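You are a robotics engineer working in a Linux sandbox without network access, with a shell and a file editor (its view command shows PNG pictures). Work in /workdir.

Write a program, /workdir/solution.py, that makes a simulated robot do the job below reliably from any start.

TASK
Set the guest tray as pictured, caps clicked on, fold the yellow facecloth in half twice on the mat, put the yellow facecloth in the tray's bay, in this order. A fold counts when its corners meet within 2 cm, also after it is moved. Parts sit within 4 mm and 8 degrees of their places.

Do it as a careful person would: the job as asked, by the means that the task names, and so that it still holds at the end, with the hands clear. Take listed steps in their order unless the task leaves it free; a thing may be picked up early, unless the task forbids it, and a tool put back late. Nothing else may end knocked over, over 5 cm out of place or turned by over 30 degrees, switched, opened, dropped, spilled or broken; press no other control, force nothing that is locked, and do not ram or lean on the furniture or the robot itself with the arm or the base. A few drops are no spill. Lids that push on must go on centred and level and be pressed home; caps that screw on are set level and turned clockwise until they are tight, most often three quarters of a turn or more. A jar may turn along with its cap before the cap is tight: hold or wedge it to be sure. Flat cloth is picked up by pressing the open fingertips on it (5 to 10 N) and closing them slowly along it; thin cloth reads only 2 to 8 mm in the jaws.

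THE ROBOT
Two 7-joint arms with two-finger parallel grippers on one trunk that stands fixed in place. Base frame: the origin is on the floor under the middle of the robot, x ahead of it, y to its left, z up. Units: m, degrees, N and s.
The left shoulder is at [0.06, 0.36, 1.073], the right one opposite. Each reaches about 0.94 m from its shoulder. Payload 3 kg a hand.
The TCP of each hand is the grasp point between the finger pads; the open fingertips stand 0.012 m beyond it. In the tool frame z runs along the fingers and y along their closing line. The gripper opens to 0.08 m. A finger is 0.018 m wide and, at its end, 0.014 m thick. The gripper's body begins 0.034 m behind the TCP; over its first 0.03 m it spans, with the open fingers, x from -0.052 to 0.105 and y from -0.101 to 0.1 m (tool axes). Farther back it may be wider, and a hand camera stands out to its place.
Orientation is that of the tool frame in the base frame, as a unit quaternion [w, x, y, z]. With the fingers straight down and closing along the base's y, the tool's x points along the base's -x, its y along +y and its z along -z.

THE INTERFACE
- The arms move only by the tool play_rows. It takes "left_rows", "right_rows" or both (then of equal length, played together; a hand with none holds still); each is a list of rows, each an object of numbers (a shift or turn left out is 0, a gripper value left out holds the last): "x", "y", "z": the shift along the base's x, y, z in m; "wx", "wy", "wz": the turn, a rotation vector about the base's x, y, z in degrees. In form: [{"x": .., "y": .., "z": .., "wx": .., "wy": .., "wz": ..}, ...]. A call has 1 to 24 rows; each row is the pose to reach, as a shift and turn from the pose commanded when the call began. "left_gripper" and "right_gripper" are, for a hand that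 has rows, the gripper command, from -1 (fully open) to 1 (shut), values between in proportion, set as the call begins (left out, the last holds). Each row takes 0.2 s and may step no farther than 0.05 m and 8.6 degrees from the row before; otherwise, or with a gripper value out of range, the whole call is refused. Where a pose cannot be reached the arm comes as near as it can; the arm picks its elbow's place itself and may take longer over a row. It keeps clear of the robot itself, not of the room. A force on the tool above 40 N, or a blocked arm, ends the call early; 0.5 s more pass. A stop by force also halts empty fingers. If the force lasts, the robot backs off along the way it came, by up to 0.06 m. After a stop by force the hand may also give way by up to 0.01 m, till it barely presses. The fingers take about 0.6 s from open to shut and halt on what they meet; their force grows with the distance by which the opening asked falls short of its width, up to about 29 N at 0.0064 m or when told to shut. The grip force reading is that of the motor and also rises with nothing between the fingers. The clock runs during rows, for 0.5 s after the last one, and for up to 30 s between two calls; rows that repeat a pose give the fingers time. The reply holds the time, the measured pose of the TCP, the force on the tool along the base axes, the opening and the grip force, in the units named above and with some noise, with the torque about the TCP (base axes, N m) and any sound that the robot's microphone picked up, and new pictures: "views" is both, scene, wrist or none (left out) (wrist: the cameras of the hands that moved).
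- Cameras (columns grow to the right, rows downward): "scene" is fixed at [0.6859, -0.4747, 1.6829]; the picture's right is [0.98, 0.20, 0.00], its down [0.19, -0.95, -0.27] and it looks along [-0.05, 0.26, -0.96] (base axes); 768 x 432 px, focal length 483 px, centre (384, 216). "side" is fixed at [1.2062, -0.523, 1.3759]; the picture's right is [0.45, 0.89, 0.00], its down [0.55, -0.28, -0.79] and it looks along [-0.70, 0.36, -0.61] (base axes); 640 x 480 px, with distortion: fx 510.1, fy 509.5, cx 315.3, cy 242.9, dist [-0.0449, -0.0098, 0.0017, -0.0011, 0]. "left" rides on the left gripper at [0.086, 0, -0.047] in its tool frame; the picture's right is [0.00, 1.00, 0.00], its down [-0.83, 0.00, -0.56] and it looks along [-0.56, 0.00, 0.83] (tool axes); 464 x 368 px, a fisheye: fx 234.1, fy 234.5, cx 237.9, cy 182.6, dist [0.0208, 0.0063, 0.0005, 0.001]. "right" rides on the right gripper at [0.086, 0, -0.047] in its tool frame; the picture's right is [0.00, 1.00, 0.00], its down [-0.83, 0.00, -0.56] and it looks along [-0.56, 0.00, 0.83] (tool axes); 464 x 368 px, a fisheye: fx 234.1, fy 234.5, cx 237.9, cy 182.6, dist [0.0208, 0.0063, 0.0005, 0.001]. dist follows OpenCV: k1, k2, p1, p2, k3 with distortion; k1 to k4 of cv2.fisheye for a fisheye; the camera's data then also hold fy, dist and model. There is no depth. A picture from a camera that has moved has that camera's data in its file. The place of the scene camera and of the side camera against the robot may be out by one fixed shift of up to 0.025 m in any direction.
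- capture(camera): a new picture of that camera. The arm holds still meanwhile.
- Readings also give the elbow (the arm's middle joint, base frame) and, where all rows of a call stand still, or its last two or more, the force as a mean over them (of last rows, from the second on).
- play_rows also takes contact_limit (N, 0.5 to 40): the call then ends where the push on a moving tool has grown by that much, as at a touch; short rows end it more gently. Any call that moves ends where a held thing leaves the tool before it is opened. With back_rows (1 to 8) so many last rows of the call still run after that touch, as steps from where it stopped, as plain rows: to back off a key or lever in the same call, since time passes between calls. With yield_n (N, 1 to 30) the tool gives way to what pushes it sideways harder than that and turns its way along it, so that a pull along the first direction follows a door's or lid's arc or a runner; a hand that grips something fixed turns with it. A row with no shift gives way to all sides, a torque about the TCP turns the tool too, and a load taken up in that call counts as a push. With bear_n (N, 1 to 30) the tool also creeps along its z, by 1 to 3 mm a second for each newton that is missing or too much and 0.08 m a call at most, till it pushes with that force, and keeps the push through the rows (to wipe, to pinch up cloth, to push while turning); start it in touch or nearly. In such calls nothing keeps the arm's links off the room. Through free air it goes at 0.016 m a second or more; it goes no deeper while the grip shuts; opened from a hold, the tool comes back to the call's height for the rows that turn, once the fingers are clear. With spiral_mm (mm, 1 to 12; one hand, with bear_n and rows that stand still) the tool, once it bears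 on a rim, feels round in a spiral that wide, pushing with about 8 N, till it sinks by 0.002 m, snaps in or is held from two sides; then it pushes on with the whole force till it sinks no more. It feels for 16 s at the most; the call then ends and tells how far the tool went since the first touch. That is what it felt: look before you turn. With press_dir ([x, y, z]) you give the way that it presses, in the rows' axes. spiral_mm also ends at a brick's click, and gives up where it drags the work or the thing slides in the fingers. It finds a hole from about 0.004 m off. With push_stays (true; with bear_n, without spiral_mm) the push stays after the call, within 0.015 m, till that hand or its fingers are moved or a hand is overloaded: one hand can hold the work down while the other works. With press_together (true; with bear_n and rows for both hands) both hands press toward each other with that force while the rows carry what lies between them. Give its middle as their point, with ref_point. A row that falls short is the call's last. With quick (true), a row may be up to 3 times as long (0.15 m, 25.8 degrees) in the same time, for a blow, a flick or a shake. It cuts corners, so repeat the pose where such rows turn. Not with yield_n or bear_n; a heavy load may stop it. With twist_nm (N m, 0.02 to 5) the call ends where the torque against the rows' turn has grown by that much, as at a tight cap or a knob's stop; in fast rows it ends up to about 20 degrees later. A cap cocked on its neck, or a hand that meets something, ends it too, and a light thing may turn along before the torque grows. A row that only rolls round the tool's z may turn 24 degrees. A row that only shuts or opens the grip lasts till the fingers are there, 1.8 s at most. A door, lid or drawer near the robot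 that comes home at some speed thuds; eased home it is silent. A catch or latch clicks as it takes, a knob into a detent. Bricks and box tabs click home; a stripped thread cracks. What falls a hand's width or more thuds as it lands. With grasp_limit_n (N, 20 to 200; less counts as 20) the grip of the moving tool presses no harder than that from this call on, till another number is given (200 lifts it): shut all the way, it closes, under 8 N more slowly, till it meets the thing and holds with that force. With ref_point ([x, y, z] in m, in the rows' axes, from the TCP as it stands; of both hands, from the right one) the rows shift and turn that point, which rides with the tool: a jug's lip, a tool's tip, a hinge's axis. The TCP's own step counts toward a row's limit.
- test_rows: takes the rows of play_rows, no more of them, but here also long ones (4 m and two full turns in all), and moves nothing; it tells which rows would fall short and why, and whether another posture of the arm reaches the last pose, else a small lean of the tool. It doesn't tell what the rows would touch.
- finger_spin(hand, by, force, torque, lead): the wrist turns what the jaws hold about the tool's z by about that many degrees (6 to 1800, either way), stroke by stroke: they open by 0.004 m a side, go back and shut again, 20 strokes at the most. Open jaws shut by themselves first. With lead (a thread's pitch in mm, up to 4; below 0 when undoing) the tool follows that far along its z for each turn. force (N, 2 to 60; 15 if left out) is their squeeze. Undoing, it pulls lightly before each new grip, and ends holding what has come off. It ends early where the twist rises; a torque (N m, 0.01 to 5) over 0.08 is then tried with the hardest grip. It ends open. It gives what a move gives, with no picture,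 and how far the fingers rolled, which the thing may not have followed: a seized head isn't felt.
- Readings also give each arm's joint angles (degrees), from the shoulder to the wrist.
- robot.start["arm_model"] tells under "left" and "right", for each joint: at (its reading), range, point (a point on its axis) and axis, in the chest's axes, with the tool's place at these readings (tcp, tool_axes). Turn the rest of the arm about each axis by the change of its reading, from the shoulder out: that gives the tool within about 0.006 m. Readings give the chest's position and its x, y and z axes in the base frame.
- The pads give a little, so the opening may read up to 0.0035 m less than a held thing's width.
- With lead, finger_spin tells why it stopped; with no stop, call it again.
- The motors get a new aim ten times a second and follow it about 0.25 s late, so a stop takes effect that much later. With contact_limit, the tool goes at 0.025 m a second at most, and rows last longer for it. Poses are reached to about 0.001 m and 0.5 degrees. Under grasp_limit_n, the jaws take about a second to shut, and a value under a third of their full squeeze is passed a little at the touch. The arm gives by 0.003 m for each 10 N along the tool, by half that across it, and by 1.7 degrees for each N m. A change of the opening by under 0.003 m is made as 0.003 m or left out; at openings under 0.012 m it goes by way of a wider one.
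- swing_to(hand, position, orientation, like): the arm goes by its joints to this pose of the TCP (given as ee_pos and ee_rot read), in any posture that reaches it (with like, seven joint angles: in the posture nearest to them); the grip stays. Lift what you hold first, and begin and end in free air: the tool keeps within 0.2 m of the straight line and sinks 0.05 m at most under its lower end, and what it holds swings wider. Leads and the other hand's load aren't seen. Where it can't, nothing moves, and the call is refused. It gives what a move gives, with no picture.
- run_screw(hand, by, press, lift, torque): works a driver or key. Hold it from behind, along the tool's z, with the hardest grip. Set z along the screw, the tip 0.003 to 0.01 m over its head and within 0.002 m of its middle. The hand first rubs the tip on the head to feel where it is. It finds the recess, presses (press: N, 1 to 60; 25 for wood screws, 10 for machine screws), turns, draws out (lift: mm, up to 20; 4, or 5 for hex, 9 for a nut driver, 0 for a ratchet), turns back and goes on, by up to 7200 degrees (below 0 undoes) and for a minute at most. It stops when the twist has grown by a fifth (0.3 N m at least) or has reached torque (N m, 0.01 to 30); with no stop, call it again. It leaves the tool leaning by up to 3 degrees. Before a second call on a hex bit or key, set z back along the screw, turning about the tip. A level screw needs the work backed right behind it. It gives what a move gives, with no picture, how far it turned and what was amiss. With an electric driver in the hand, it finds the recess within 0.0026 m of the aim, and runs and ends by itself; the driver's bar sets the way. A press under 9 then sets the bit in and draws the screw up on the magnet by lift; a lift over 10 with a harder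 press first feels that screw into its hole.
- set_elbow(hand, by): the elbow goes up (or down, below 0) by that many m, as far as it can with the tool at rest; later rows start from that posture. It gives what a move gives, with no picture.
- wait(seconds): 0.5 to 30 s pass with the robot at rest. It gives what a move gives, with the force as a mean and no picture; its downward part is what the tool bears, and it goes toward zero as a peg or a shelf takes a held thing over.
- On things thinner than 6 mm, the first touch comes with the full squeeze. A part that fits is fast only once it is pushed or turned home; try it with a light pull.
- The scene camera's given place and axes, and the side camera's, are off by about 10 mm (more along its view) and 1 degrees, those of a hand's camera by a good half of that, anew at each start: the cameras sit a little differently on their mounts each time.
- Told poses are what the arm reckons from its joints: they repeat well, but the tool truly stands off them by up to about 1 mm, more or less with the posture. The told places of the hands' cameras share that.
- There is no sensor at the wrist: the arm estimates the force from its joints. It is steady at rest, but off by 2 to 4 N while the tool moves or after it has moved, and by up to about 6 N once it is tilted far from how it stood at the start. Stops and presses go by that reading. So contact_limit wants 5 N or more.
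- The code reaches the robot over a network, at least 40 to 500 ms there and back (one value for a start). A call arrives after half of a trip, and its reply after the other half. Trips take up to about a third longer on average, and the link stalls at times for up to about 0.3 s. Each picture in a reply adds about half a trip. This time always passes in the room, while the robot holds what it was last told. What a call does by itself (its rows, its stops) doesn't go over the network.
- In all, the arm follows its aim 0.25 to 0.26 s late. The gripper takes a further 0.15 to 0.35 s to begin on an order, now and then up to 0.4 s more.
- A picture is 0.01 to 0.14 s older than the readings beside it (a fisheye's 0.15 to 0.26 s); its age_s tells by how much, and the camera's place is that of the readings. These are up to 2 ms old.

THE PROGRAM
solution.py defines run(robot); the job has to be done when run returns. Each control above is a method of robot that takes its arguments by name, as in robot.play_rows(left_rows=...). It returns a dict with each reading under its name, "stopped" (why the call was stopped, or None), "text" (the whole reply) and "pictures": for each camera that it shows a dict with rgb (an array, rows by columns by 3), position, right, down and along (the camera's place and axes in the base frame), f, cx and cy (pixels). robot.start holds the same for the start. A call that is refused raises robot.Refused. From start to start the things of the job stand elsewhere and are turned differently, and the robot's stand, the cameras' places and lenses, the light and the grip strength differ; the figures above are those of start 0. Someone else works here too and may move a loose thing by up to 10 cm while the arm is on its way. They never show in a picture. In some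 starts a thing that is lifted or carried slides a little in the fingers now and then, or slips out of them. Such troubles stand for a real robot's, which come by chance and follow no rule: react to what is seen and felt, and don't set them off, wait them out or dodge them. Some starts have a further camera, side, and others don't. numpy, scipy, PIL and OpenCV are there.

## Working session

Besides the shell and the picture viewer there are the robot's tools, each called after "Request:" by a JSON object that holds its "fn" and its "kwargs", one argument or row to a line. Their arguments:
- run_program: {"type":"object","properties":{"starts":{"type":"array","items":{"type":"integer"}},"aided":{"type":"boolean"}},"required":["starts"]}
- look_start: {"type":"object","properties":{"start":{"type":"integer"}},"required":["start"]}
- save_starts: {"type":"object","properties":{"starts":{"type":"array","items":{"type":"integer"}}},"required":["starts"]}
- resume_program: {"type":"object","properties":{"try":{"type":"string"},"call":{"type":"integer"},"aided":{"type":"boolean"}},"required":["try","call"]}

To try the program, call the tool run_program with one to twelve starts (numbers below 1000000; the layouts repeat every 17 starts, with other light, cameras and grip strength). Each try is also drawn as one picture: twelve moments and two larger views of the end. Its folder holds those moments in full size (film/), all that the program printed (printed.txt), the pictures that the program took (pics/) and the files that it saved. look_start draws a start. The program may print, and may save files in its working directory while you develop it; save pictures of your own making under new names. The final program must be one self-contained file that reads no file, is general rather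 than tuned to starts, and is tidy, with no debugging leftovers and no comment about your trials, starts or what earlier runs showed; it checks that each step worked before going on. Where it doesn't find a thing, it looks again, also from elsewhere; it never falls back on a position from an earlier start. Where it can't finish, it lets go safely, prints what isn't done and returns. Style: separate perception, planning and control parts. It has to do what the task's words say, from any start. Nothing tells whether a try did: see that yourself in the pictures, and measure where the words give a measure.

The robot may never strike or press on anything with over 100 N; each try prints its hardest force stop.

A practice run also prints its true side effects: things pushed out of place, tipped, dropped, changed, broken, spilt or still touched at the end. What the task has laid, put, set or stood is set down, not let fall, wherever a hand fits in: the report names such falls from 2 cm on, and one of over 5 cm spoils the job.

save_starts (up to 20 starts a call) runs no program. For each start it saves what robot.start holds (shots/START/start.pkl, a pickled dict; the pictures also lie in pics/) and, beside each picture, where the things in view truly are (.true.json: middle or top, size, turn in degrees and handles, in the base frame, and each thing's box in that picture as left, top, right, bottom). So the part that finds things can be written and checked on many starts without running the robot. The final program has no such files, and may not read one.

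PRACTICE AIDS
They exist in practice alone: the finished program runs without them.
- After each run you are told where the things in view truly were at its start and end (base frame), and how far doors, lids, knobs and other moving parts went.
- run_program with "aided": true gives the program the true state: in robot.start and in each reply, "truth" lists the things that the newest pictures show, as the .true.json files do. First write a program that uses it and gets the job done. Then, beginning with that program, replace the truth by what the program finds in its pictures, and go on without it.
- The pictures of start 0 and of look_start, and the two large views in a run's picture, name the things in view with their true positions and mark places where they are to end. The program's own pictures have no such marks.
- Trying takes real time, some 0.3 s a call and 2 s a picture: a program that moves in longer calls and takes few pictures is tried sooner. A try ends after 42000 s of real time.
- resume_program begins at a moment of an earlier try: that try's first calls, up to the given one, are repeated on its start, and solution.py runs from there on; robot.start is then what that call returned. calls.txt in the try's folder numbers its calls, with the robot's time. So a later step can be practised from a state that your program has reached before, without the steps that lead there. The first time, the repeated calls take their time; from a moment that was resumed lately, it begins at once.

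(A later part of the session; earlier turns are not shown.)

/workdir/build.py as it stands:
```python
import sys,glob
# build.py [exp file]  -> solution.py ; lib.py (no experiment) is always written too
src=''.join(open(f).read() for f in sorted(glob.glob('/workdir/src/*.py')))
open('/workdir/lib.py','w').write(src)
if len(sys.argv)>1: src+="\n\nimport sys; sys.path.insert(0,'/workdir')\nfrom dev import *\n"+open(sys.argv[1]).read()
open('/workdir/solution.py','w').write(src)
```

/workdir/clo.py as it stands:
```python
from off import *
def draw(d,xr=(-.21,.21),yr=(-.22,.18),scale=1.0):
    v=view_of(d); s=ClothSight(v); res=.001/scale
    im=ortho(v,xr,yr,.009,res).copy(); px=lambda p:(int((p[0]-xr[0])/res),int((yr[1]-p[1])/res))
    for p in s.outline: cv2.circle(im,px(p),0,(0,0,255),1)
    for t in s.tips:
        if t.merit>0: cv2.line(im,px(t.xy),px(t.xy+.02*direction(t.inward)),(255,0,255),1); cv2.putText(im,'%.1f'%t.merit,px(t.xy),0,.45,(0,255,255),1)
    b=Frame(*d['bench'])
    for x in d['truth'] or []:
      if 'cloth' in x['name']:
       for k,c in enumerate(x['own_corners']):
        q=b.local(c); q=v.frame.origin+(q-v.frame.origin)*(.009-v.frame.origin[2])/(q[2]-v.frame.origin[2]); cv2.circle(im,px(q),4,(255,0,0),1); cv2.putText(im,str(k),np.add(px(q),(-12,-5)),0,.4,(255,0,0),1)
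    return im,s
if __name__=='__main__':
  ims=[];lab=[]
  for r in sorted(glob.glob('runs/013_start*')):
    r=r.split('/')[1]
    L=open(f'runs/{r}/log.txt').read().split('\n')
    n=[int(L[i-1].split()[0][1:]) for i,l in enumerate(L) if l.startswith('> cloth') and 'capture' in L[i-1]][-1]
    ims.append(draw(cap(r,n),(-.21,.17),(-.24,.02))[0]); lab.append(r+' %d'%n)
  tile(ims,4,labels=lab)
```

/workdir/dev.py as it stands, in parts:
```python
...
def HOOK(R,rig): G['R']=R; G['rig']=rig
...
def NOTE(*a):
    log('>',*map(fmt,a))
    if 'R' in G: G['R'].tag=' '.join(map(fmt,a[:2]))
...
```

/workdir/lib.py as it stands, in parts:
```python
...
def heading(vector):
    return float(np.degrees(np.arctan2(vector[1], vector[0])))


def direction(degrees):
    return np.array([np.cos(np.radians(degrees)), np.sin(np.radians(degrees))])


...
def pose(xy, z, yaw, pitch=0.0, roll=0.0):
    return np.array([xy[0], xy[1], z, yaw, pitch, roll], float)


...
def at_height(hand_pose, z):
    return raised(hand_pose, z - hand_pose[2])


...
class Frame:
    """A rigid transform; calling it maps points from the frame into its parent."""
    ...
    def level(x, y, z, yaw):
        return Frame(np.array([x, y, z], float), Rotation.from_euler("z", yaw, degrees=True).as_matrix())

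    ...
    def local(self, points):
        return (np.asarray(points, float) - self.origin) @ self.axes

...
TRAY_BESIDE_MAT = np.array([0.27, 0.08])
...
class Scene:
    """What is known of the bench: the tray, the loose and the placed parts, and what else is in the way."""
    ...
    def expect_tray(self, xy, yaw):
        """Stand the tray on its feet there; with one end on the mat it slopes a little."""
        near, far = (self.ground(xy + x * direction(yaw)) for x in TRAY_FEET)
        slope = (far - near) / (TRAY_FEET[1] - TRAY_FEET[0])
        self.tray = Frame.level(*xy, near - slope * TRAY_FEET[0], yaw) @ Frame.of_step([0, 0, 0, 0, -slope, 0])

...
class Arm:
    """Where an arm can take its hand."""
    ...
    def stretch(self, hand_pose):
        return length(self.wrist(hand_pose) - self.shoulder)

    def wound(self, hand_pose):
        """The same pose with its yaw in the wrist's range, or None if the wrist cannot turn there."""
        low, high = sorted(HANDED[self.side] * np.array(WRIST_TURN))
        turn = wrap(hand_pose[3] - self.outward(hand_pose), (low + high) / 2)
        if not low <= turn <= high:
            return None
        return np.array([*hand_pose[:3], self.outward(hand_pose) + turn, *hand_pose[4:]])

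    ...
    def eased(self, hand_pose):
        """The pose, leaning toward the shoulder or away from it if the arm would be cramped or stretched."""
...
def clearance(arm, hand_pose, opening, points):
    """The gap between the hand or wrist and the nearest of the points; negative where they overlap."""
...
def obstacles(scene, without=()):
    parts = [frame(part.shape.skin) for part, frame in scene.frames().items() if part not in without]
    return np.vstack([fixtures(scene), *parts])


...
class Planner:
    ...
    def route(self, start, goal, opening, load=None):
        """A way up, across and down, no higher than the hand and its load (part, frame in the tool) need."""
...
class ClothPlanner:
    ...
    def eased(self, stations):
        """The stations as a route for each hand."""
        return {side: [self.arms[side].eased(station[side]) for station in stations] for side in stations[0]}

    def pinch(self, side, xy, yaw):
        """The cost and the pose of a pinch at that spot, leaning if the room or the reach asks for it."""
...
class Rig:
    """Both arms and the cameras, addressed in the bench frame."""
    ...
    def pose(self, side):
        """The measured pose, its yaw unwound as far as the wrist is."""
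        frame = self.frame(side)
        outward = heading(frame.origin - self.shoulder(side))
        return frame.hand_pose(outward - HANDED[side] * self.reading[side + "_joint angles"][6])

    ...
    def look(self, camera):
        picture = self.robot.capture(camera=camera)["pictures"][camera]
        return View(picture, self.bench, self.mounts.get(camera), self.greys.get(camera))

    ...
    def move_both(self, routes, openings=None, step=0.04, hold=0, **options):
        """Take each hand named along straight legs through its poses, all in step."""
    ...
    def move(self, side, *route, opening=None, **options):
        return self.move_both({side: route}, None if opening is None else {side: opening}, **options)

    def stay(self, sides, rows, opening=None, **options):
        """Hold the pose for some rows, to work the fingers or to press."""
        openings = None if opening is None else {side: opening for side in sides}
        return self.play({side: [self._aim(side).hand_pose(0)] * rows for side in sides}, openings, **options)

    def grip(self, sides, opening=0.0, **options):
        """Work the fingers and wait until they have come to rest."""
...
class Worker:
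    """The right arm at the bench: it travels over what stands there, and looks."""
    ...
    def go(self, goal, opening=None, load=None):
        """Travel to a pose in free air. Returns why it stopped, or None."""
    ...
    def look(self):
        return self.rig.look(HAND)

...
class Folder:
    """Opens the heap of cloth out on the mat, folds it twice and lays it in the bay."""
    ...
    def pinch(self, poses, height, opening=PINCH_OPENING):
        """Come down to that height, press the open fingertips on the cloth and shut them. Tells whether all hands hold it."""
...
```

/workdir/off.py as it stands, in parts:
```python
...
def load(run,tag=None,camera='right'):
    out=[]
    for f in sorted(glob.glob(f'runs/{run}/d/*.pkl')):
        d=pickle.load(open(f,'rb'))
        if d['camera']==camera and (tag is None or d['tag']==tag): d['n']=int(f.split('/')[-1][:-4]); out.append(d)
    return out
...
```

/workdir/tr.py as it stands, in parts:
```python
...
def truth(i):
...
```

View /workdir/v/a.png

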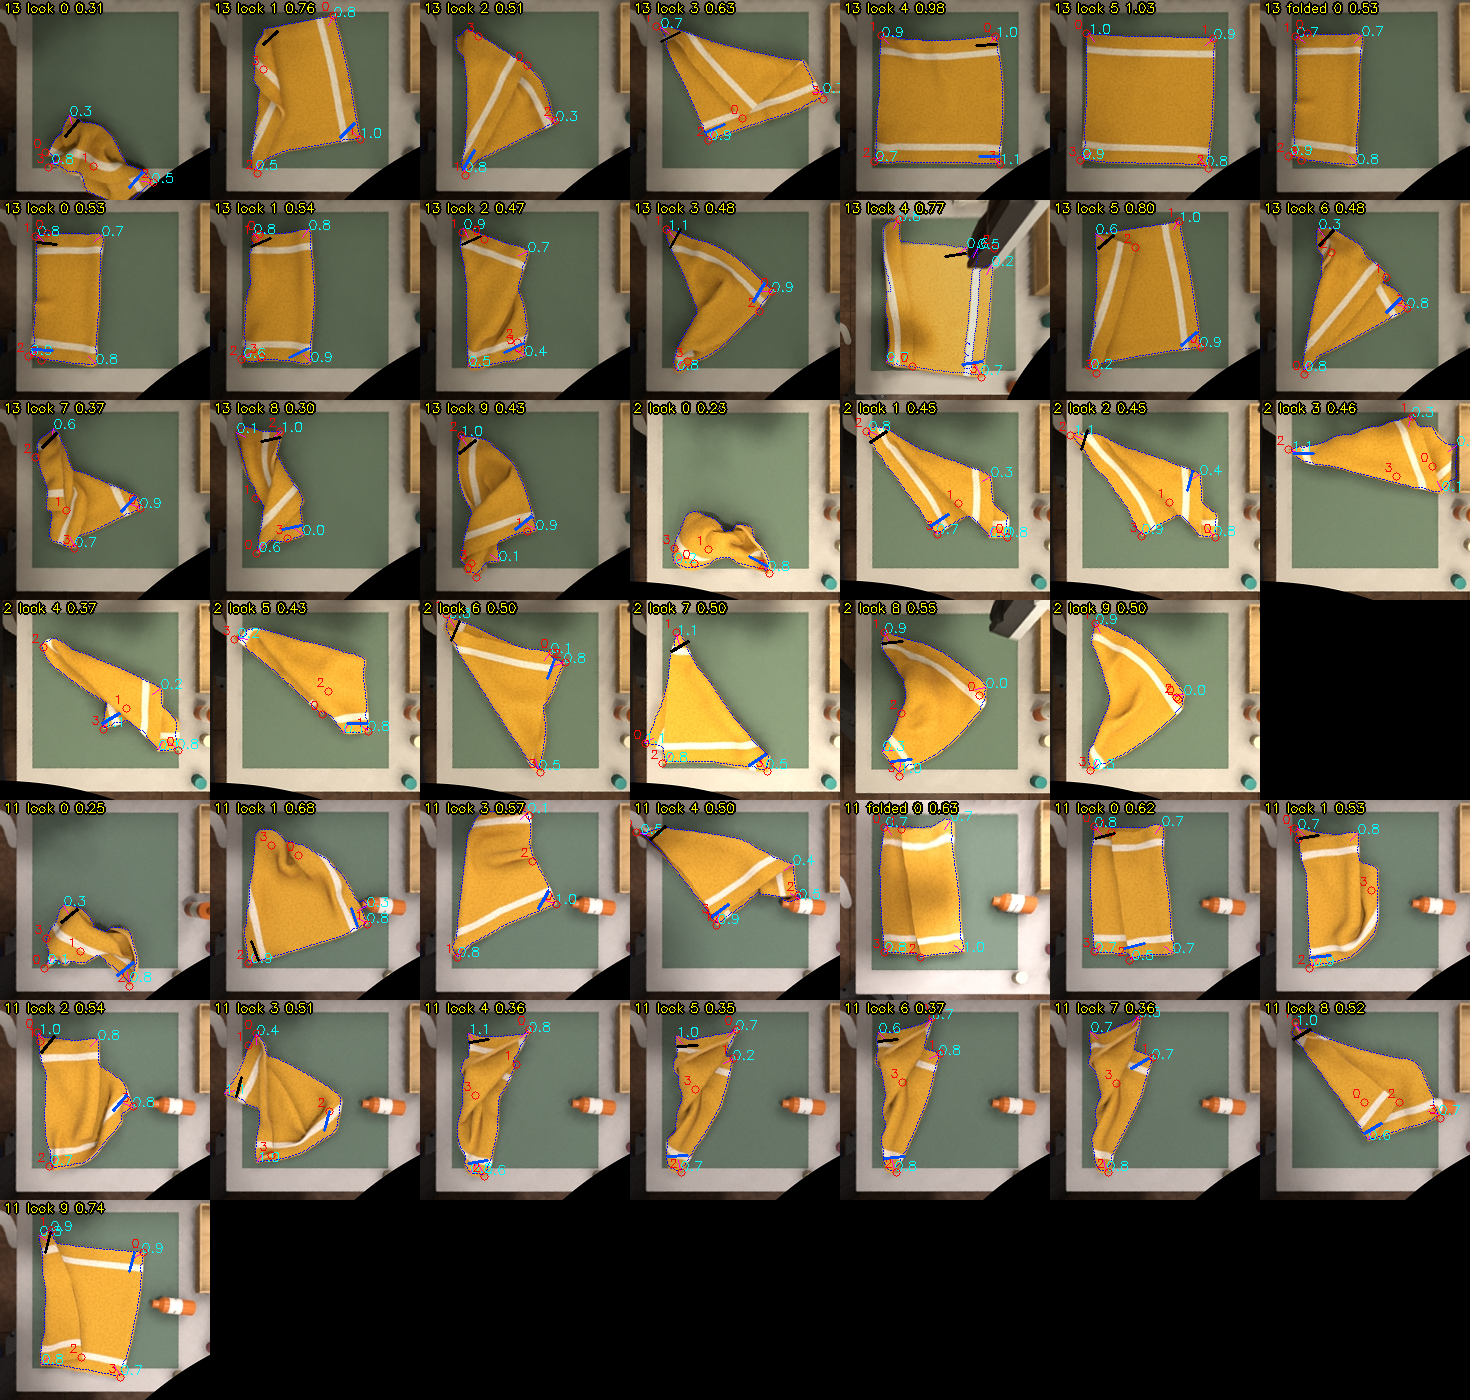

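```bash
cd /workdir
show(){ grep -n -A$4 -B$3 "^ #$2 " runs/017_start$1/log.txt | cut -c1-260; echo; }; show 5 56 7 3; show 4 239 8 3; show 1 77 8 3; show 4 63 8 2; ls runs/017_start5 runs/017_start5/film; which gcc g++ cc clang; python -c "import mujoco" ; python -c "import numba"; python -c "import sklearn"
```

```text
105-> look 2
106- #53 n=17 t=127.1 {'right_gripper': -1.0} r [0.439, -0.1205, 1.0168] F[-0.4, 1.0, 0.7] w79.9 g0  
107-    miss r [0.  0.7 0.4] [0.2 0.1 0.6]
108- #54 capture right look 2
109-> CLOTH sight area 0.59 true [[125, -96, 8], [63, 117, 6], [-114, 146, 8], [93, 3, 29]] open 0.58
110- #55 test every row is in reach
111-> grip ('left', [0.045, 0.093, 0.016, -73.889, -12.0, 0.0]) ('right', [0.098, -0.083, 0.016, 106.111, 0.0, 0.0])
112: #56 n=14 t=131.1 {'left_gripper': -0.25, 'right_gripper': -0.25} l [0.4181, 0.0853, 0.9419] F[-0.8, 1.7, 1.2] w50.0 g0 r [0.4888, -0.2061, 0.9043] F[0.6, 0.9, 1.9] w49.9 g0 STOP stopped in row 11 (left hand): the force on the tool passed its limit at 92 N
113-    miss l [-44.4 156.6  91.9] [  3.2  -5.4 -28.5]
114-    miss r [-24.6  41.4  54.3] [-0.5  6.7 10.4]
115- #57 n=9 t=132.3  l [0.4255, 0.0727, 0.9435] F[1.5, 1.6, 0.6] w50.0 g0 r [0.4914, -0.2085, 0.8976] F[3.3, 0.2, -1.9] w49.9 g0 STOP stopped in row 2 (left hand): the force on the tool passed its limit at 54 N (the readings are from after the stop); the comm

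619- #235 n=7 t=490.4  l [0.2356, 0.1265, 1.0189] F[-1.0, -0.3, -0.3] w50.6 g0  stops so far: 1, the hardest at 40 N
620-    miss l [ 0.6  0.  -1.1] [ 0.2 -0.  -0.1]
621- #236 n=11 t=493.2 {'right_gripper': -1.0} r [0.4318, -0.0698, 1.016] F[-0.5, -2.4, -0.5] w80.1 g0  stops so far: 1, the hardest at 40 N
622-    miss r [ 0.2 -0.8 -0.4] [-0.2  0.1 -0.1]
623- #237 capture right look 6
624-> CLOTH sight area 0.79 true [[62, -42, 7], [-144, -126, 17], [-151, 69, 6], [104, 89, 6]] open 0.74
625- #238 test every row is in reach
626-> grip ('left', [0.084, 0.068, 0.016, -175.026, 0.0, 0.0]) ('right', [-0.125, 0.053, 0.016, 4.974, 0.0, 0.0])
627: #239 n=14 t=496.4 {'left_gripper': -0.25, 'right_gripper': -0.25} l [0.3428, 0.0595, 0.9474] F[-1.4, -0.6, -0.4] w50.6 g0 r [0.3789, -0.0731, 0.9462] F[0.5, -0.4, 0.6] w49.9 g0 STOP stopped in row 8 (left hand): the force on the tool passed its limit at 4
628-    miss l [-156.2  104.8   97.4] [ -2.1   0.6 -44.8]
629-    miss r [ 88.7 -12.3  96.2] [  1.1  12.3 -43.3]
630- #240 n=10 t=497.4  l [0.3577, 0.053, 0.924] F[-0.5, 0.5, -0.1] w50.6 g0 r [0.375, -0.0812, 0.9233] F[1.6, -0.9, -0.6] w49.9 g0 STOP stopped in row 3 (left hand): the arm was blocked (hand on the other arm); the commanded pose is now the measured one stops

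172-    miss l [ 0.8  0.7 -0.5] [ 0.   0.2 -0.3]
173-    miss r [-0.8  0.8  0.6] [0.2 0.1 0. ]
174- #75 n=4 t=177.1  l [0.5133, -0.0225, 0.766] F[-0.4, -1.4, 0.8] w43.7 g0 r [0.5103, -0.2538, 0.7669] F[-0.4, -1.2, -0.2] w43.7 g0  
175-    miss l [0.4 0.4 0. ] [ 0.1  0.2 -0.3]
176-    miss r [-0.8  0.1  0.9] [0.2 0.1 0. ]
177- #76 n=7 t=179.4 {'bear_n': 8} l [0.5133, -0.0224, 0.7578] F[-0.8, 0.1, 8.5] w44.0 g1 r [0.5104, -0.254, 0.7586] F[-2.1, -1.9, 7.0] w44.0 g1  
178-    miss l [ 0.4  0.5 -8.2] [ 0.4  0.2 -0.3]
179-    miss r [-0.7 -0.1 -7.4] [-0.1  0.1  0. ]
180: #77 n=7 t=181.4 {'left_gripper': 1.0, 'right_gripper': 1.0, 'bear_n': 8} l [0.5128, -0.0233, 0.7592] F[-0.2, -2.6, 0.3] w3.9 g44 r [0.509, -0.2533, 0.7604] F[1.1, -0.9, 1.2] w5.7 g6 STOP stopped in row 1 (right hand): the force on the tool passed its limi
181-    miss l [-0.5 -0.9  1.4] [-0.3 -0.3 -0.2]
182-    miss r [-1.4  0.7  1.8] [-0.6 -0.1 -0.3]
183- #78 n=1 t=182.6  l [0.5129, -0.0233, 0.7589] F[-0.3, -3.8, 1.1] w3.9 g44 r [0.5085, -0.2531, 0.7587] F[-0.5, -0.8, 4.4] w5.7 g6  stops so far: 1, the hardest at 57 N

119-    miss l [0.5 0.4 0.1] [ 0.1 -0.1  0.1]
120-    miss r [-0.5 -0.1  0.4] [-0.3  0.   0.1]
121- #61 n=3 t=109.8  l [0.2942, -0.0189, 0.7906] F[-0.1, -0.1, -1.9] w49.9 g0 r [0.439, -0.1996, 0.7898] F[0.8, -0.2, 1.0] w49.9 g0  
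122-    miss l [0.2 0.2 0.6] [-0.1 -0.1  0.1]
123-    miss r [-0.5 -0.1 -0.2] [-0.3  0.   0.1]
124- #62 n=12 t=112.7 {'bear_n': 8} l [0.2947, -0.0184, 0.7553] F[-2.0, 2.4, 6.6] w49.9 g0 r [0.4391, -0.1996, 0.76] F[-1.2, -2.0, 3.2] w49.7 g0  
125-    miss l [  0.7   0.7 -34.7] [0.  0.  0.1]
126-    miss r [ -0.4  -0.1 -30. ] [ 0.1 -0.1  0.1]
127: #63 n=7 t=114.1 {'left_gripper': 1.0, 'right_gripper': 1.0, 'bear_n': 8} l [0.2949, -0.0191, 0.7556] F[-1.3, 0.7, -0.6] w12.1 g1 r [0.4397, -0.1995, 0.7596] F[2.0, -1.0, 0.7] w19.1 g1 STOP stopped in row 1 (left hand): the force on the tool passed its lim
128-    miss l [ 0.2 -0.7  0.3] [0.1 0.1 0.1]
129-    miss r [ 0.6  0.1 -0.4] [ 0.2  0.1 -0. ]

runs/017_start5:
calls.txt
d
film
film.png
log.txt
pics
printed.txt
solution.py

runs/017_start5/film:
00_0s.png
01_24s.png
02_46s.png
03_74s.png
04_108s.png
05_135s.png
06_163s.png
07_212s.png
08_265s.png
09_334s.png
10_393s.png
11_469s.pngwhich: no gcc in (/usr/local/sbin:/usr/local/bin:/usr/sbin:/usr/bin:/sbin:/bin)
which: no g++ in (/usr/local/sbin:/usr/local/bin:/usr/sbin:/usr/bin:/sbin:/bin)
which: no cc in (/usr/local/sbin:/usr/local/bin:/usr/sbin:/usr/bin:/sbin:/bin)
which: no clang in (/usr/local/sbin:/usr/local/bin:/usr/sbin:/usr/bin:/sbin:/bin)
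Traceback (most recent call last):
  File "<string>", line 1, in <module>
    import numba
ModuleNotFoundError: No module named 'numba'
Traceback (most recent call last):
  File "<string>", line 1, in <module>
    import sklearn
ModuleNotFoundError: No module named 'sklearn'
```

View /workdir/runs/017_start5/film/05_135s.png

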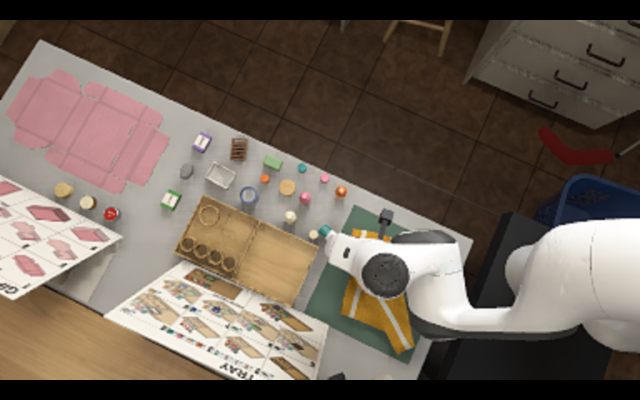

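```bash
cd /workdir
cat exp/pinch1.py; ls exp; python - <<'E'
import pickle,glob
f=sorted(glob.glob('runs/017_start13/d/*.pkl'))
for x in f:
    d=pickle.load(open(x,'rb'))
    if d['tag'].startswith('folded'):
        print(x,[t for t in d['truth'] if 'cloth' in t['name']])
E
grep -n "look\|CLOTH sight" runs/017_start1/log.txt | cut -c1-150 | head -40
```

```text
def tc(R,rig): return rig.bench.local(R.truth['yellow facecloth']['own_corners'])
def run(robot):
    R=Rec(robot); rig=Rig(R); HOOK(R,rig)
    import tr; m=R.truth['mat']; rig.bench=Frame.level(*m['top'][:2],.74,m['yaw'])
    w=Worker(rig); f=Folder(w); w.scene.expect_tray(TRAY_BESIDE_MAT,0)
    rng=np.random.default_rng(1)
    P=[(o,v,s) for o in (.04,.046,.052,.06) for v in (-.009,-.003,.003) for s in (.006,.014)]
    for n_,k in enumerate(rng.permutation(len(P))):
        op,over,side=P[k]; sgn=1 if (n_//3)%2==0 else -1
        C=tc(R,rig); far=np.argsort(-sgn*C[:,0])[:2]; far=far[np.argsort(-C[far,1])]
        course=heading(C[far[0]]-C[far[1]]); u=direction(course); n=sgn*direction(course+90)
        d=op/2+over
        poses={'left':f.planner.pinch('left',C[far[0],:2]+n*d-u*side,course-180)[1],'right':f.planner.pinch('right',C[far[1],:2]+n*d+u*side,course)[1]}
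        if any(p is None for p in poses.values()): log('> nopose'); continue
        f.pinch(poses,.026,op,8)
        rig.move_both({s:[p+[*-n*.004,.035,0,0,0]] for s,p in poses.items()},hold=1,views='wrist' if n_<4 else 'none')
        C1=tc(R,rig); W=[rig.width(s) for s in poses]
        rel=[np.round(1000*np.array([(C1[k,:2]-rig.pose(s)[:2])@n,(C1[k,:2]-rig.pose(s)[:2])@u*sg,C1[k,2]-rig.pose(s)[2]])).tolist() for k,s,sg in zip(far,poses,(1,-1))]
        rig.move_both({s:[p+[*-n*.012,.008,0,0,0]] for s,p in poses.items()})
        f.release(poses,.05)
        log('> TRIAL op %d over %d side %d'%(op*1000,over*1000,side*1000),'z0',np.round(C[far,2]*1000),'pitch',[p[4] for p in poses.values()],'w',W,'held',rel,'sides',np.round(1000*np.linalg.norm(C-np.roll(C,1,0),axis=1)))
collect.py
fold1.py
pinch1.py
spread1.py
tray1.py
runs/017_start13/d/124.pkl [{'name': 'yellow facecloth', 'centre': [0.467, -0.015, 0.75], 'corners': [[0.509, 0.12, 0.746], [0.33, -0.042, 0.751], [0.416, -0.147, 0.747], [0.603, 0.022, 0.746]], 'top_z': 0.765, 'own_corners': [[0.531, 0.108, 0.746], [0.509, 0.12, 0.746], [0.33, -0.042, 0.751], [0.341, -0.065, 0.747]], 'lies_open': 0.52}]
51:> look 0
54: #30 capture right look 0
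55:> CLOTH sight area 0.27 true [[-97, -162, 11], [-40, -90, 6], [126, -106, 30], [-95, -103, 22]] open 0.25
79:> look 1
82: #43 capture right look 1
83:> CLOTH sight area 0.63 true [[168, -25, 6], [26, -40, 6], [-158, 95, 8], [-19, -115, 9]] open 0.63
119:> look 2
124: #57 capture right look 2
125:> CLOTH sight area 0.91 true [[106, -153, 8], [110, 106, 6], [-124, 108, 6], [-120, -142, 7]] open 0.88
161:> look 3
169: #73 capture right look 3
170:> CLOTH sight area 1.03 true [[-144, -148, 8], [-139, 104, 14], [116, 105, 10], [113, -154, 6]] open 1.0
203:> look 0
206: #86 capture right look 0
207:> CLOTH sight area 0.58 true [[-134, -150, 6], [-125, 109, 13], [-100, 106, 17], [-99, -147, 23]] open 0.57
243:> look 1
248: #100 capture right look 1
249:> CLOTH sight area 0.83 true [[1, -217, 2], [124, 8, 6], [-111, 112, 9], [-51, -120, 6]] open 0.82
283:> look 2
288: #115 capture right look 2
289:> CLOTH sight area 0.83 true [[19, -211, 3], [121, 2, 6], [-111, 108, 6], [-51, -120, 6]] open 0.82
338:> look 3
343: #133 capture right look 3
344:> CLOTH sight area 0.82 true [[-83, -142, 12], [-75, 94, 25], [102, 88, 6], [67, -162, 6]] open 0.8
389:> look 4
394: #151 capture right look 4
395:> CLOTH sight area 1.02 true [[102, -169, 6], [120, 86, 11], [-135, 106, 12], [-153, -147, 15]] open 1.0
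```

```bash
cd /workdir && cat > exp/slide1.py <<'E'
def tc(R,rig): return rig.bench.local(R.truth['yellow facecloth']['own_corners'])
def mm(a): return np.round(1000*np.asarray(a)).astype(int).tolist()
def run(robot):
    R=Rec(robot); rig=Rig(R); HOOK(R,rig)
    m=R.truth['mat']; rig.bench=Frame.level(*m['top'][:2],.74,m['yaw'])
    w=Worker(rig); f=Folder(w); w.scene.expect_tray(TRAY_BESIDE_MAT,0)
    C=tc(R,rig); log('> C',mm(C)); order=np.argsort(-C[:,0]); far=order[:2][np.argsort(-C[order[:2],1])]; near=order[2:][np.argsort(-C[order[2:],1])]
    course=heading(C[far[0]]-C[far[1]]); u=direction(course); n=direction(course+90)
    op,d,side=.044,.018,.014
    poses={'left':f.planner.pinch('left',C[far[0],:2]+n*d-u*side,course-180)[1],'right':f.planner.pinch('right',C[far[1],:2]+n*d+u*side,course)[1]}
    w.go(at_height(poses['right'],.11),op)
    rig.move('left',at_height(poses['left'],.28),at_height(poses['left'],.11),opening=op)
    rig.move_both({s:[at_height(p,.026)] for s,p in poses.items()},step=.025)
    rig.stay(poses,7,bear_n=8); rig.stay(poses,9,0.0,bear_n=8,grasp_limit_n=29); rig.stay(poses,1)
    goals={s:C[k,:2]-n*.047+u*side*sg for s,k,sg in zip(poses,near,(-1,1))}
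    st=[{s:pose(p[:2]+(goals[s]-p[:2])*(1-np.cos(a))/2,.02+.01*a/np.pi+.095*np.sin(a),p[3]) for s,p in poses.items()} for a in np.linspace(0,np.pi,9)[1:]]
    rig.move_both(f.planner.eased(st),step=.02,hold=1); H={s:rig.pose(s) for s in poses}
    rig.grip(poses,.03)
    rig.move_both(f.planner.eased([{s:H[s]+[0,0,.08,0,0,0] for s in poses}]),step=.02)
    NOTE('folded',0); f.look(); C=tc(R,rig); log('> FOLD1',mm(C[far]-C[near]),mm(C))
    for k,(press,inset,shift) in enumerate([(4,.02,(-.012,0)),(4,.02,(.012,0)),(7,.02,(-.012,0)),(7,.02,(0,.01)),(7,.02,(0,-.01)),(4,.07,(.015,0)),(7,.07,(.015,0)),(4,.02,(-.015,0))]):
        C=tc(R,rig); spot=C[far[1],:2]-n*inset+u*.025
        p=pose(spot,.036,course); p=f.arms['right'].eased(p)
        w.go(at_height(p,.06),0.0) if k==0 else rig.move('right',at_height(p,.05))
        rig.move('right',p); rig.stay(['right'],8,bear_n=press); p1=rig.pose('right'); C1=tc(R,rig)
        rig.move('right',p1+[*shift,0,0,0,0],step=.003,bear_n=press,hold=1); C2=tc(R,rig)
        rig.move('right',at_height(rig.pose('right'),.05),hold=3); C3=tc(R,rig)
        log('> SLIDE',press,inset,shift,'z %.4f'%p1[2],'top',mm((C2-C)[far[1]]),mm((C3-C)[far[1]]),'bottom',mm((C2-C)[near[1]]),mm((C3-C)[near[1]]),'other top',mm((C3-C)[far[0]]),'other bottom',mm((C3-C)[near[0]]))
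    NOTE('folded',1); f.look(); C=tc(R,rig); log('> FOLD1',mm(C[far]-C[near]),mm(C))
E
python build.py exp/slide1.py
```

```text
(no output)
```

Request:
{"fn": "resume_program", "kwargs": {
  "try": "014_start9",
  "call": 91,
  "aided": true
}}

```text
start 9: the program crashed; ended at 209 s after 1 calls; force stops 0; side effects: none; picture: runs/018_start9/film.png
truly, at the start (base frame, m): soap dish middle [0.819, -0.462, 0.749], turned -41.0 degrees; soap rest middle [0.785, -0.536, 0.746], turned -25.0 degrees; guest soap middle [0.726, -0.433, 0.749], turned 52.0 degrees; cotton pot middle [0.785, -0.378, 0.763], turned -48.0 degrees; pot lid middle [0.67, -0.383, 0.749], turned -51.0 degrees; shampoo bottle middle [0.653, -0.245, 0.78], turned -59.0 degrees; lotion bottle middle [0.612, -0.344, 0.78], turned -114.0 degrees; shower gel bottle middle [0.699, -0.278, 0.78], turned -42.0 degrees; bath oil bottle middle [0.658, -0.312, 0.78], turned -54.0 degrees; bottle cap middle [0.58, -0.289, 0.748], turned -26.0 degrees; bottle cap middle [0.523, -0.321, 0.748], turned -112.0 degrees; bottle cap middle [0.562, -0.364, 0.748], turned -154.0 degrees; bottle cap middle [0.683, -0.472, 0.748], turned 129.0 degrees; yellow facecloth middle [0.478, -0.055, 0.765], its own corners [[0.387, -0.092, 0.755], [0.467, -0.075, 0.746], [0.606, -0.125, 0.758], [0.385, -0.063, 0.759]], 32% lying open; mat top [0.531, -0.056, 0.743], turned -45.0 degrees; tray's bay top [0.778, -0.19, 0.748], turned -45.0 degrees
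truly, at the end (base frame, m): soap dish middle [0.819, -0.462, 0.749], turned -41.0 degrees; soap rest middle [0.785, -0.536, 0.746], turned -25.0 degrees; guest soap middle [0.726, -0.433, 0.749], turned 52.0 degrees; cotton pot middle [0.785, -0.378, 0.763], turned -48.0 degrees; pot lid middle [0.67, -0.383, 0.749], turned -51.0 degrees; shampoo bottle middle [0.653, -0.245, 0.78], turned -59.0 degrees; lotion bottle middle [0.612, -0.344, 0.78], turned -114.0 degrees; shower gel bottle middle [0.699, -0.278, 0.78], turned -42.0 degrees; bath oil bottle middle [0.658, -0.312, 0.78], turned -54.0 degrees; bottle cap middle [0.58, -0.289, 0.748], turned -26.0 degrees; bottle cap middle [0.523, -0.321, 0.748], turned -112.0 degrees; bottle cap middle [0.562, -0.364, 0.748], turned -154.0 degrees; bottle cap middle [0.683, -0.472, 0.748], turned 129.0 degrees; yellow facecloth middle [0.517, -0.063, 0.746], its own corners [[0.494, 0.116, 0.75], [0.339, -0.084, 0.751], [0.539, -0.244, 0.747], [0.695, -0.041, 0.748]], 100% lying open; mat top [0.531, -0.056, 0.743], turned -45.0 degrees; tray's bay top [0.778, -0.19, 0.748], turned -45.0 degrees
Traceback (most recent call last):
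  File "solution.py", line 1770, in run
    rig.move('left',at_height(poses['left'],.28),at_height(poses['left'],.11),opening=op)
                    ~~~~~~~~~^^^^^^^^^^^^^^^^^^^
  File "solution.py", line 54, in at_height
    return raised(hand_pose, z - hand_pose[2])
                                 ~~~~~~~~~^^^
TypeError: 'NoneType' object is not subscriptable
```

```bash
cd /workdir && cat runs/018_start9/log.txt | cut -c1-200; cat > /tmp/t.py <<'E'
from off import *
sc=Scene(); sc.expect_tray(TRAY_BESIDE_MAT,0)
a=Arm(np.array([-.627,-.039,.333]),'left')
for xy in ((.085,.1),(.085,.115),(.1,.09),(.1,.12)):
  for p in (0,-12,-24):
    h=pose(xy,.016,-90,p); print(xy,p,round(a.stretch(h),3),round(clearance(a,h,.05,obstacles(sc)),4),a.wound(h)[3])
E
./py /tmp/t.py
```

```text
> C [[-148, 95, 10], [-116, -156, 11], [139, -127, 7], [105, 127, 8]]
 #1 n=13 t=208.5 {'right_gripper': -0.1} r [0.5322, -0.2214, 0.8502] F[-0.2, -1.1, 1.9] w43.9 g0  
    miss r [-1.1 -0.4  0.2] [ 0.   0.  -0.2]
(0.085, 0.1) 0 0.647 0.0063 -90.0
(0.085, 0.1) -12 0.641 0.0153 -90.0
(0.085, 0.1) -24 0.639 0.0044 -90.0
(0.085, 0.115) 0 0.65 -0.0025 -90.0
(0.085, 0.115) -12 0.643 0.0112 -90.0
(0.085, 0.115) -24 0.641 0.0045 -90.0
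(0.1, 0.09) 0 0.66 0.0132 -90.0
(0.1, 0.09) -12 0.655 0.0153 -90.0
(0.1, 0.09) -24 0.653 0.0044 -90.0
(0.1, 0.12) 0 0.665 -0.0071 -90.0
(0.1, 0.12) -12 0.659 0.0068 -90.0
(0.1, 0.12) -24 0.656 0.0045 -90.0
```

```bash
cd /workdir && sed -i 's/op,d,side=.044,.018,.014/op,d,side=.044,.018,.025/' exp/slide1.py && python build.py exp/slide1.py
```

```text
(no output)
```

Request:
{"fn": "resume_program", "kwargs": {
  "try": "014_start9",
  "call": 91,
  "aided": true
}}

```text
start 9: the program ran to its end; ended at 295 s after 54 calls; force stops 0; side effects: none; picture: runs/019_start9/film.png
truly, at the start (base frame, m): soap dish middle [0.819, -0.462, 0.749], turned -41.0 degrees; soap rest middle [0.785, -0.536, 0.746], turned -25.0 degrees; guest soap middle [0.726, -0.433, 0.749], turned 52.0 degrees; cotton pot middle [0.785, -0.378, 0.763], turned -48.0 degrees; pot lid middle [0.67, -0.383, 0.749], turned -51.0 degrees; shampoo bottle middle [0.653, -0.245, 0.78], turned -59.0 degrees; lotion bottle middle [0.612, -0.344, 0.78], turned -114.0 degrees; shower gel bottle middle [0.699, -0.278, 0.78], turned -42.0 degrees; bath oil bottle middle [0.658, -0.312, 0.78], turned -54.0 degrees; bottle cap middle [0.58, -0.289, 0.748], turned -26.0 degrees; bottle cap middle [0.523, -0.321, 0.748], turned -112.0 degrees; bottle cap middle [0.562, -0.364, 0.748], turned -154.0 degrees; bottle cap middle [0.683, -0.472, 0.748], turned 129.0 degrees; yellow facecloth middle [0.478, -0.055, 0.765], its own corners [[0.387, -0.092, 0.755], [0.467, -0.075, 0.746], [0.606, -0.125, 0.758], [0.385, -0.063, 0.759]], 32% lying open; mat top [0.531, -0.056, 0.743], turned -45.0 degrees; tray's bay top [0.778, -0.19, 0.748], turned -45.0 degrees
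truly, at the end (base frame, m): soap dish middle [0.819, -0.462, 0.749], turned -41.0 degrees; soap rest middle [0.785, -0.536, 0.746], turned -25.0 degrees; guest soap middle [0.726, -0.433, 0.749], turned 52.0 degrees; cotton pot middle [0.785, -0.378, 0.763], turned -48.0 degrees; pot lid middle [0.67, -0.383, 0.749], turned -51.0 degrees; shampoo bottle middle [0.653, -0.245, 0.78], turned -59.0 degrees; lotion bottle middle [0.612, -0.344, 0.78], turned -114.0 degrees; shower gel bottle middle [0.699, -0.278, 0.78], turned -42.0 degrees; bath oil bottle middle [0.658, -0.312, 0.78], turned -54.0 degrees; bottle cap middle [0.58, -0.289, 0.748], turned -26.0 degrees; bottle cap middle [0.523, -0.321, 0.748], turned -112.0 degrees; bottle cap middle [0.562, -0.364, 0.748], turned -154.0 degrees; bottle cap middle [0.683, -0.472, 0.748], turned 129.0 degrees; yellow facecloth middle [0.468, -0.026, 0.75], its own corners [[0.504, 0.107, 0.746], [0.348, -0.097, 0.747], [0.338, -0.086, 0.754], [0.498, 0.113, 0.76]], 52% lying open; mat top [0.531, -0.056, 0.743], turned -45.0 degrees; tray's bay top [0.778, -0.19, 0.748], turned -45.0 degrees
```

```bash
cd /workdir; grep -E '^>|STOP|bear' runs/019_start9/log.txt | cut -c1-250; ./py looks.py 19 1 folded
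```

```text
> C [[-148, 95, 10], [-116, -156, 11], [139, -127, 7], [105, 127, 8]]
 #4 n=7 t=215.6 {'bear_n': 8} l [0.6662, -0.049, 0.7593] F[-3.9, 1.0, 7.6] w44.5 g1 r [0.5398, -0.2126, 0.7595] F[0.9, -3.1, 5.6] w43.9 g0  
 #5 n=9 t=219.6 {'left_gripper': 1.0, 'right_gripper': 1.0, 'bear_n': 8, 'grasp_limit_n': 29} l [0.666, -0.0485, 0.7593] F[-5.7, 2.1, 8.0] w4.4 g33 r [0.5388, -0.2117, 0.7588] F[-0.9, -0.5, 8.3] w4.4 g36  
> folded 0
> FOLD1 [[-8, 0, 14], [-22, 4, 6]] [[-134, 96, 6], [-100, -157, 9], [-122, -153, 15], [-143, 96, 20]]
 #15 n=8 t=241.2 {'bear_n': 4} r [0.3674, -0.0697, 0.7751] F[1.1, -1.1, 2.1] w0.0 g0  
 #16 n=5 t=242.7 {'bear_n': 4} r [0.3596, -0.0607, 0.772] F[1.3, -2.1, 2.6] w0.0 g0  
> SLIDE 4 0.02 (-0.012, 0) z 0.0351 top [-1, -1, -3] [0, 0, -1] bottom [0, 0, 0] [0, 0, 0] other top [0, 0, 0] other bottom [0, 0, 0]
 #20 n=8 t=247.8 {'bear_n': 4} r [0.3666, -0.0701, 0.7705] F[0.0, -0.9, 2.4] w0.0 g0  
 #21 n=5 t=249.5 {'bear_n': 4} r [0.3751, -0.0794, 0.7687] F[0.6, -1.1, 1.3] w0.0 g0  
> SLIDE 4 0.02 (0.012, 0) z 0.0305 top [0, 0, 0] [0, 0, 0] bottom [0, 0, 0] [0, 0, 0] other top [0, 0, 0] other bottom [0, 0, 0]
 #25 n=8 t=254.5 {'bear_n': 7} r [0.367, -0.0707, 0.767] F[0.6, -2.2, 3.3] w0.0 g0  
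 #26 n=5 t=256.1 {'bear_n': 7} r [0.3582, -0.0621, 0.7632] F[1.1, -1.4, 1.9] w0.0 g0  
> SLIDE 7 0.02 (-0.012, 0) z 0.0270 top [-6, 1, -3] [-4, 1, 1] bottom [0, 0, 1] [0, 0, 0] other top [0, 0, 0] other bottom [0, 0, 0]
 #30 n=8 t=261.2 {'bear_n': 7} r [0.3654, -0.0674, 0.7664] F[0.4, 0.0, 1.7] w0.0 g0  
 #31 n=5 t=262.8 {'bear_n': 7} r [0.3722, -0.061, 0.7627] F[-2.0, -4.0, 4.5] w0.0 g0  
> SLIDE 7 0.02 (0, 0.01) z 0.0264 top [-1, 9, -8] [-1, 5, -3] bottom [-1, 1, 1] [-1, 1, 0] other top [0, 0, 0] other bottom [0, 0, 0]
 #35 n=8 t=267.9 {'bear_n': 7} r [0.368, -0.0631, 0.7657] F[0.5, -1.3, 1.6] w0.0 g0  
 #36 n=5 t=269.5 {'bear_n': 7} r [0.3618, -0.0695, 0.7621] F[4.8, 0.4, 5.0] w0.0 g0  
> SLIDE 7 0.02 (0, -0.01) z 0.0257 top [1, -8, 1] [1, -8, 1] bottom [0, -1, 0] [0, -1, -1] other top [0, 0, 0] other bottom [0, 0, 0]
 #40 n=8 t=274.8 {'bear_n': 4} r [0.402, -0.1015, 0.7703] F[0.4, -2.4, 1.7] w0.0 g0  
 #41 n=6 t=276.6 {'bear_n': 4} r [0.4122, -0.1125, 0.7676] F[0.3, -1.0, 0.3] w0.0 g0  
> SLIDE 4 0.07 (0.015, 0) z 0.0303 top [0, 0, 0] [0, 0, 0] bottom [0, 0, 0] [0, 0, 0] other top [0, 0, 0] other bottom [0, 0, 0]
 #45 n=8 t=281.6 {'bear_n': 7} r [0.4031, -0.1009, 0.7658] F[0.0, -3.1, 2.6] w0.0 g0  
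 #46 n=6 t=283.4 {'bear_n': 7} r [0.4128, -0.1101, 0.7625] F[-4.6, 0.8, 6.0] w0.0 g0  
> SLIDE 7 0.07 (0.015, 0) z 0.0258 top [11, -2, 1] [10, -1, 1] bottom [1, 0, 0] [1, -1, -1] other top [0, 0, 0] other bottom [0, 0, 0]
 #50 n=8 t=288.8 {'bear_n': 4} r [0.3691, -0.0787, 0.7713] F[0.6, -0.7, 2.8] w0.0 g0  
 #51 n=6 t=290.6 {'bear_n': 4} r [0.3586, -0.0677, 0.7699] F[1.6, -1.9, 0.9] w0.0 g0  
> SLIDE 4 0.02 (-0.015, 0) z 0.0313 top [0, 0, -1] [0, 0, 0] bottom [0, 0, 0] [0, 0, 0] other top [0, 0, 0] other bottom [0, 0, 0]
> folded 1
> FOLD1 [[-8, 0, 14], [-15, 1, 7]] [[-134, 96, 6], [-100, -158, 7], [-115, -158, 14], [-143, 96, 20]]
```

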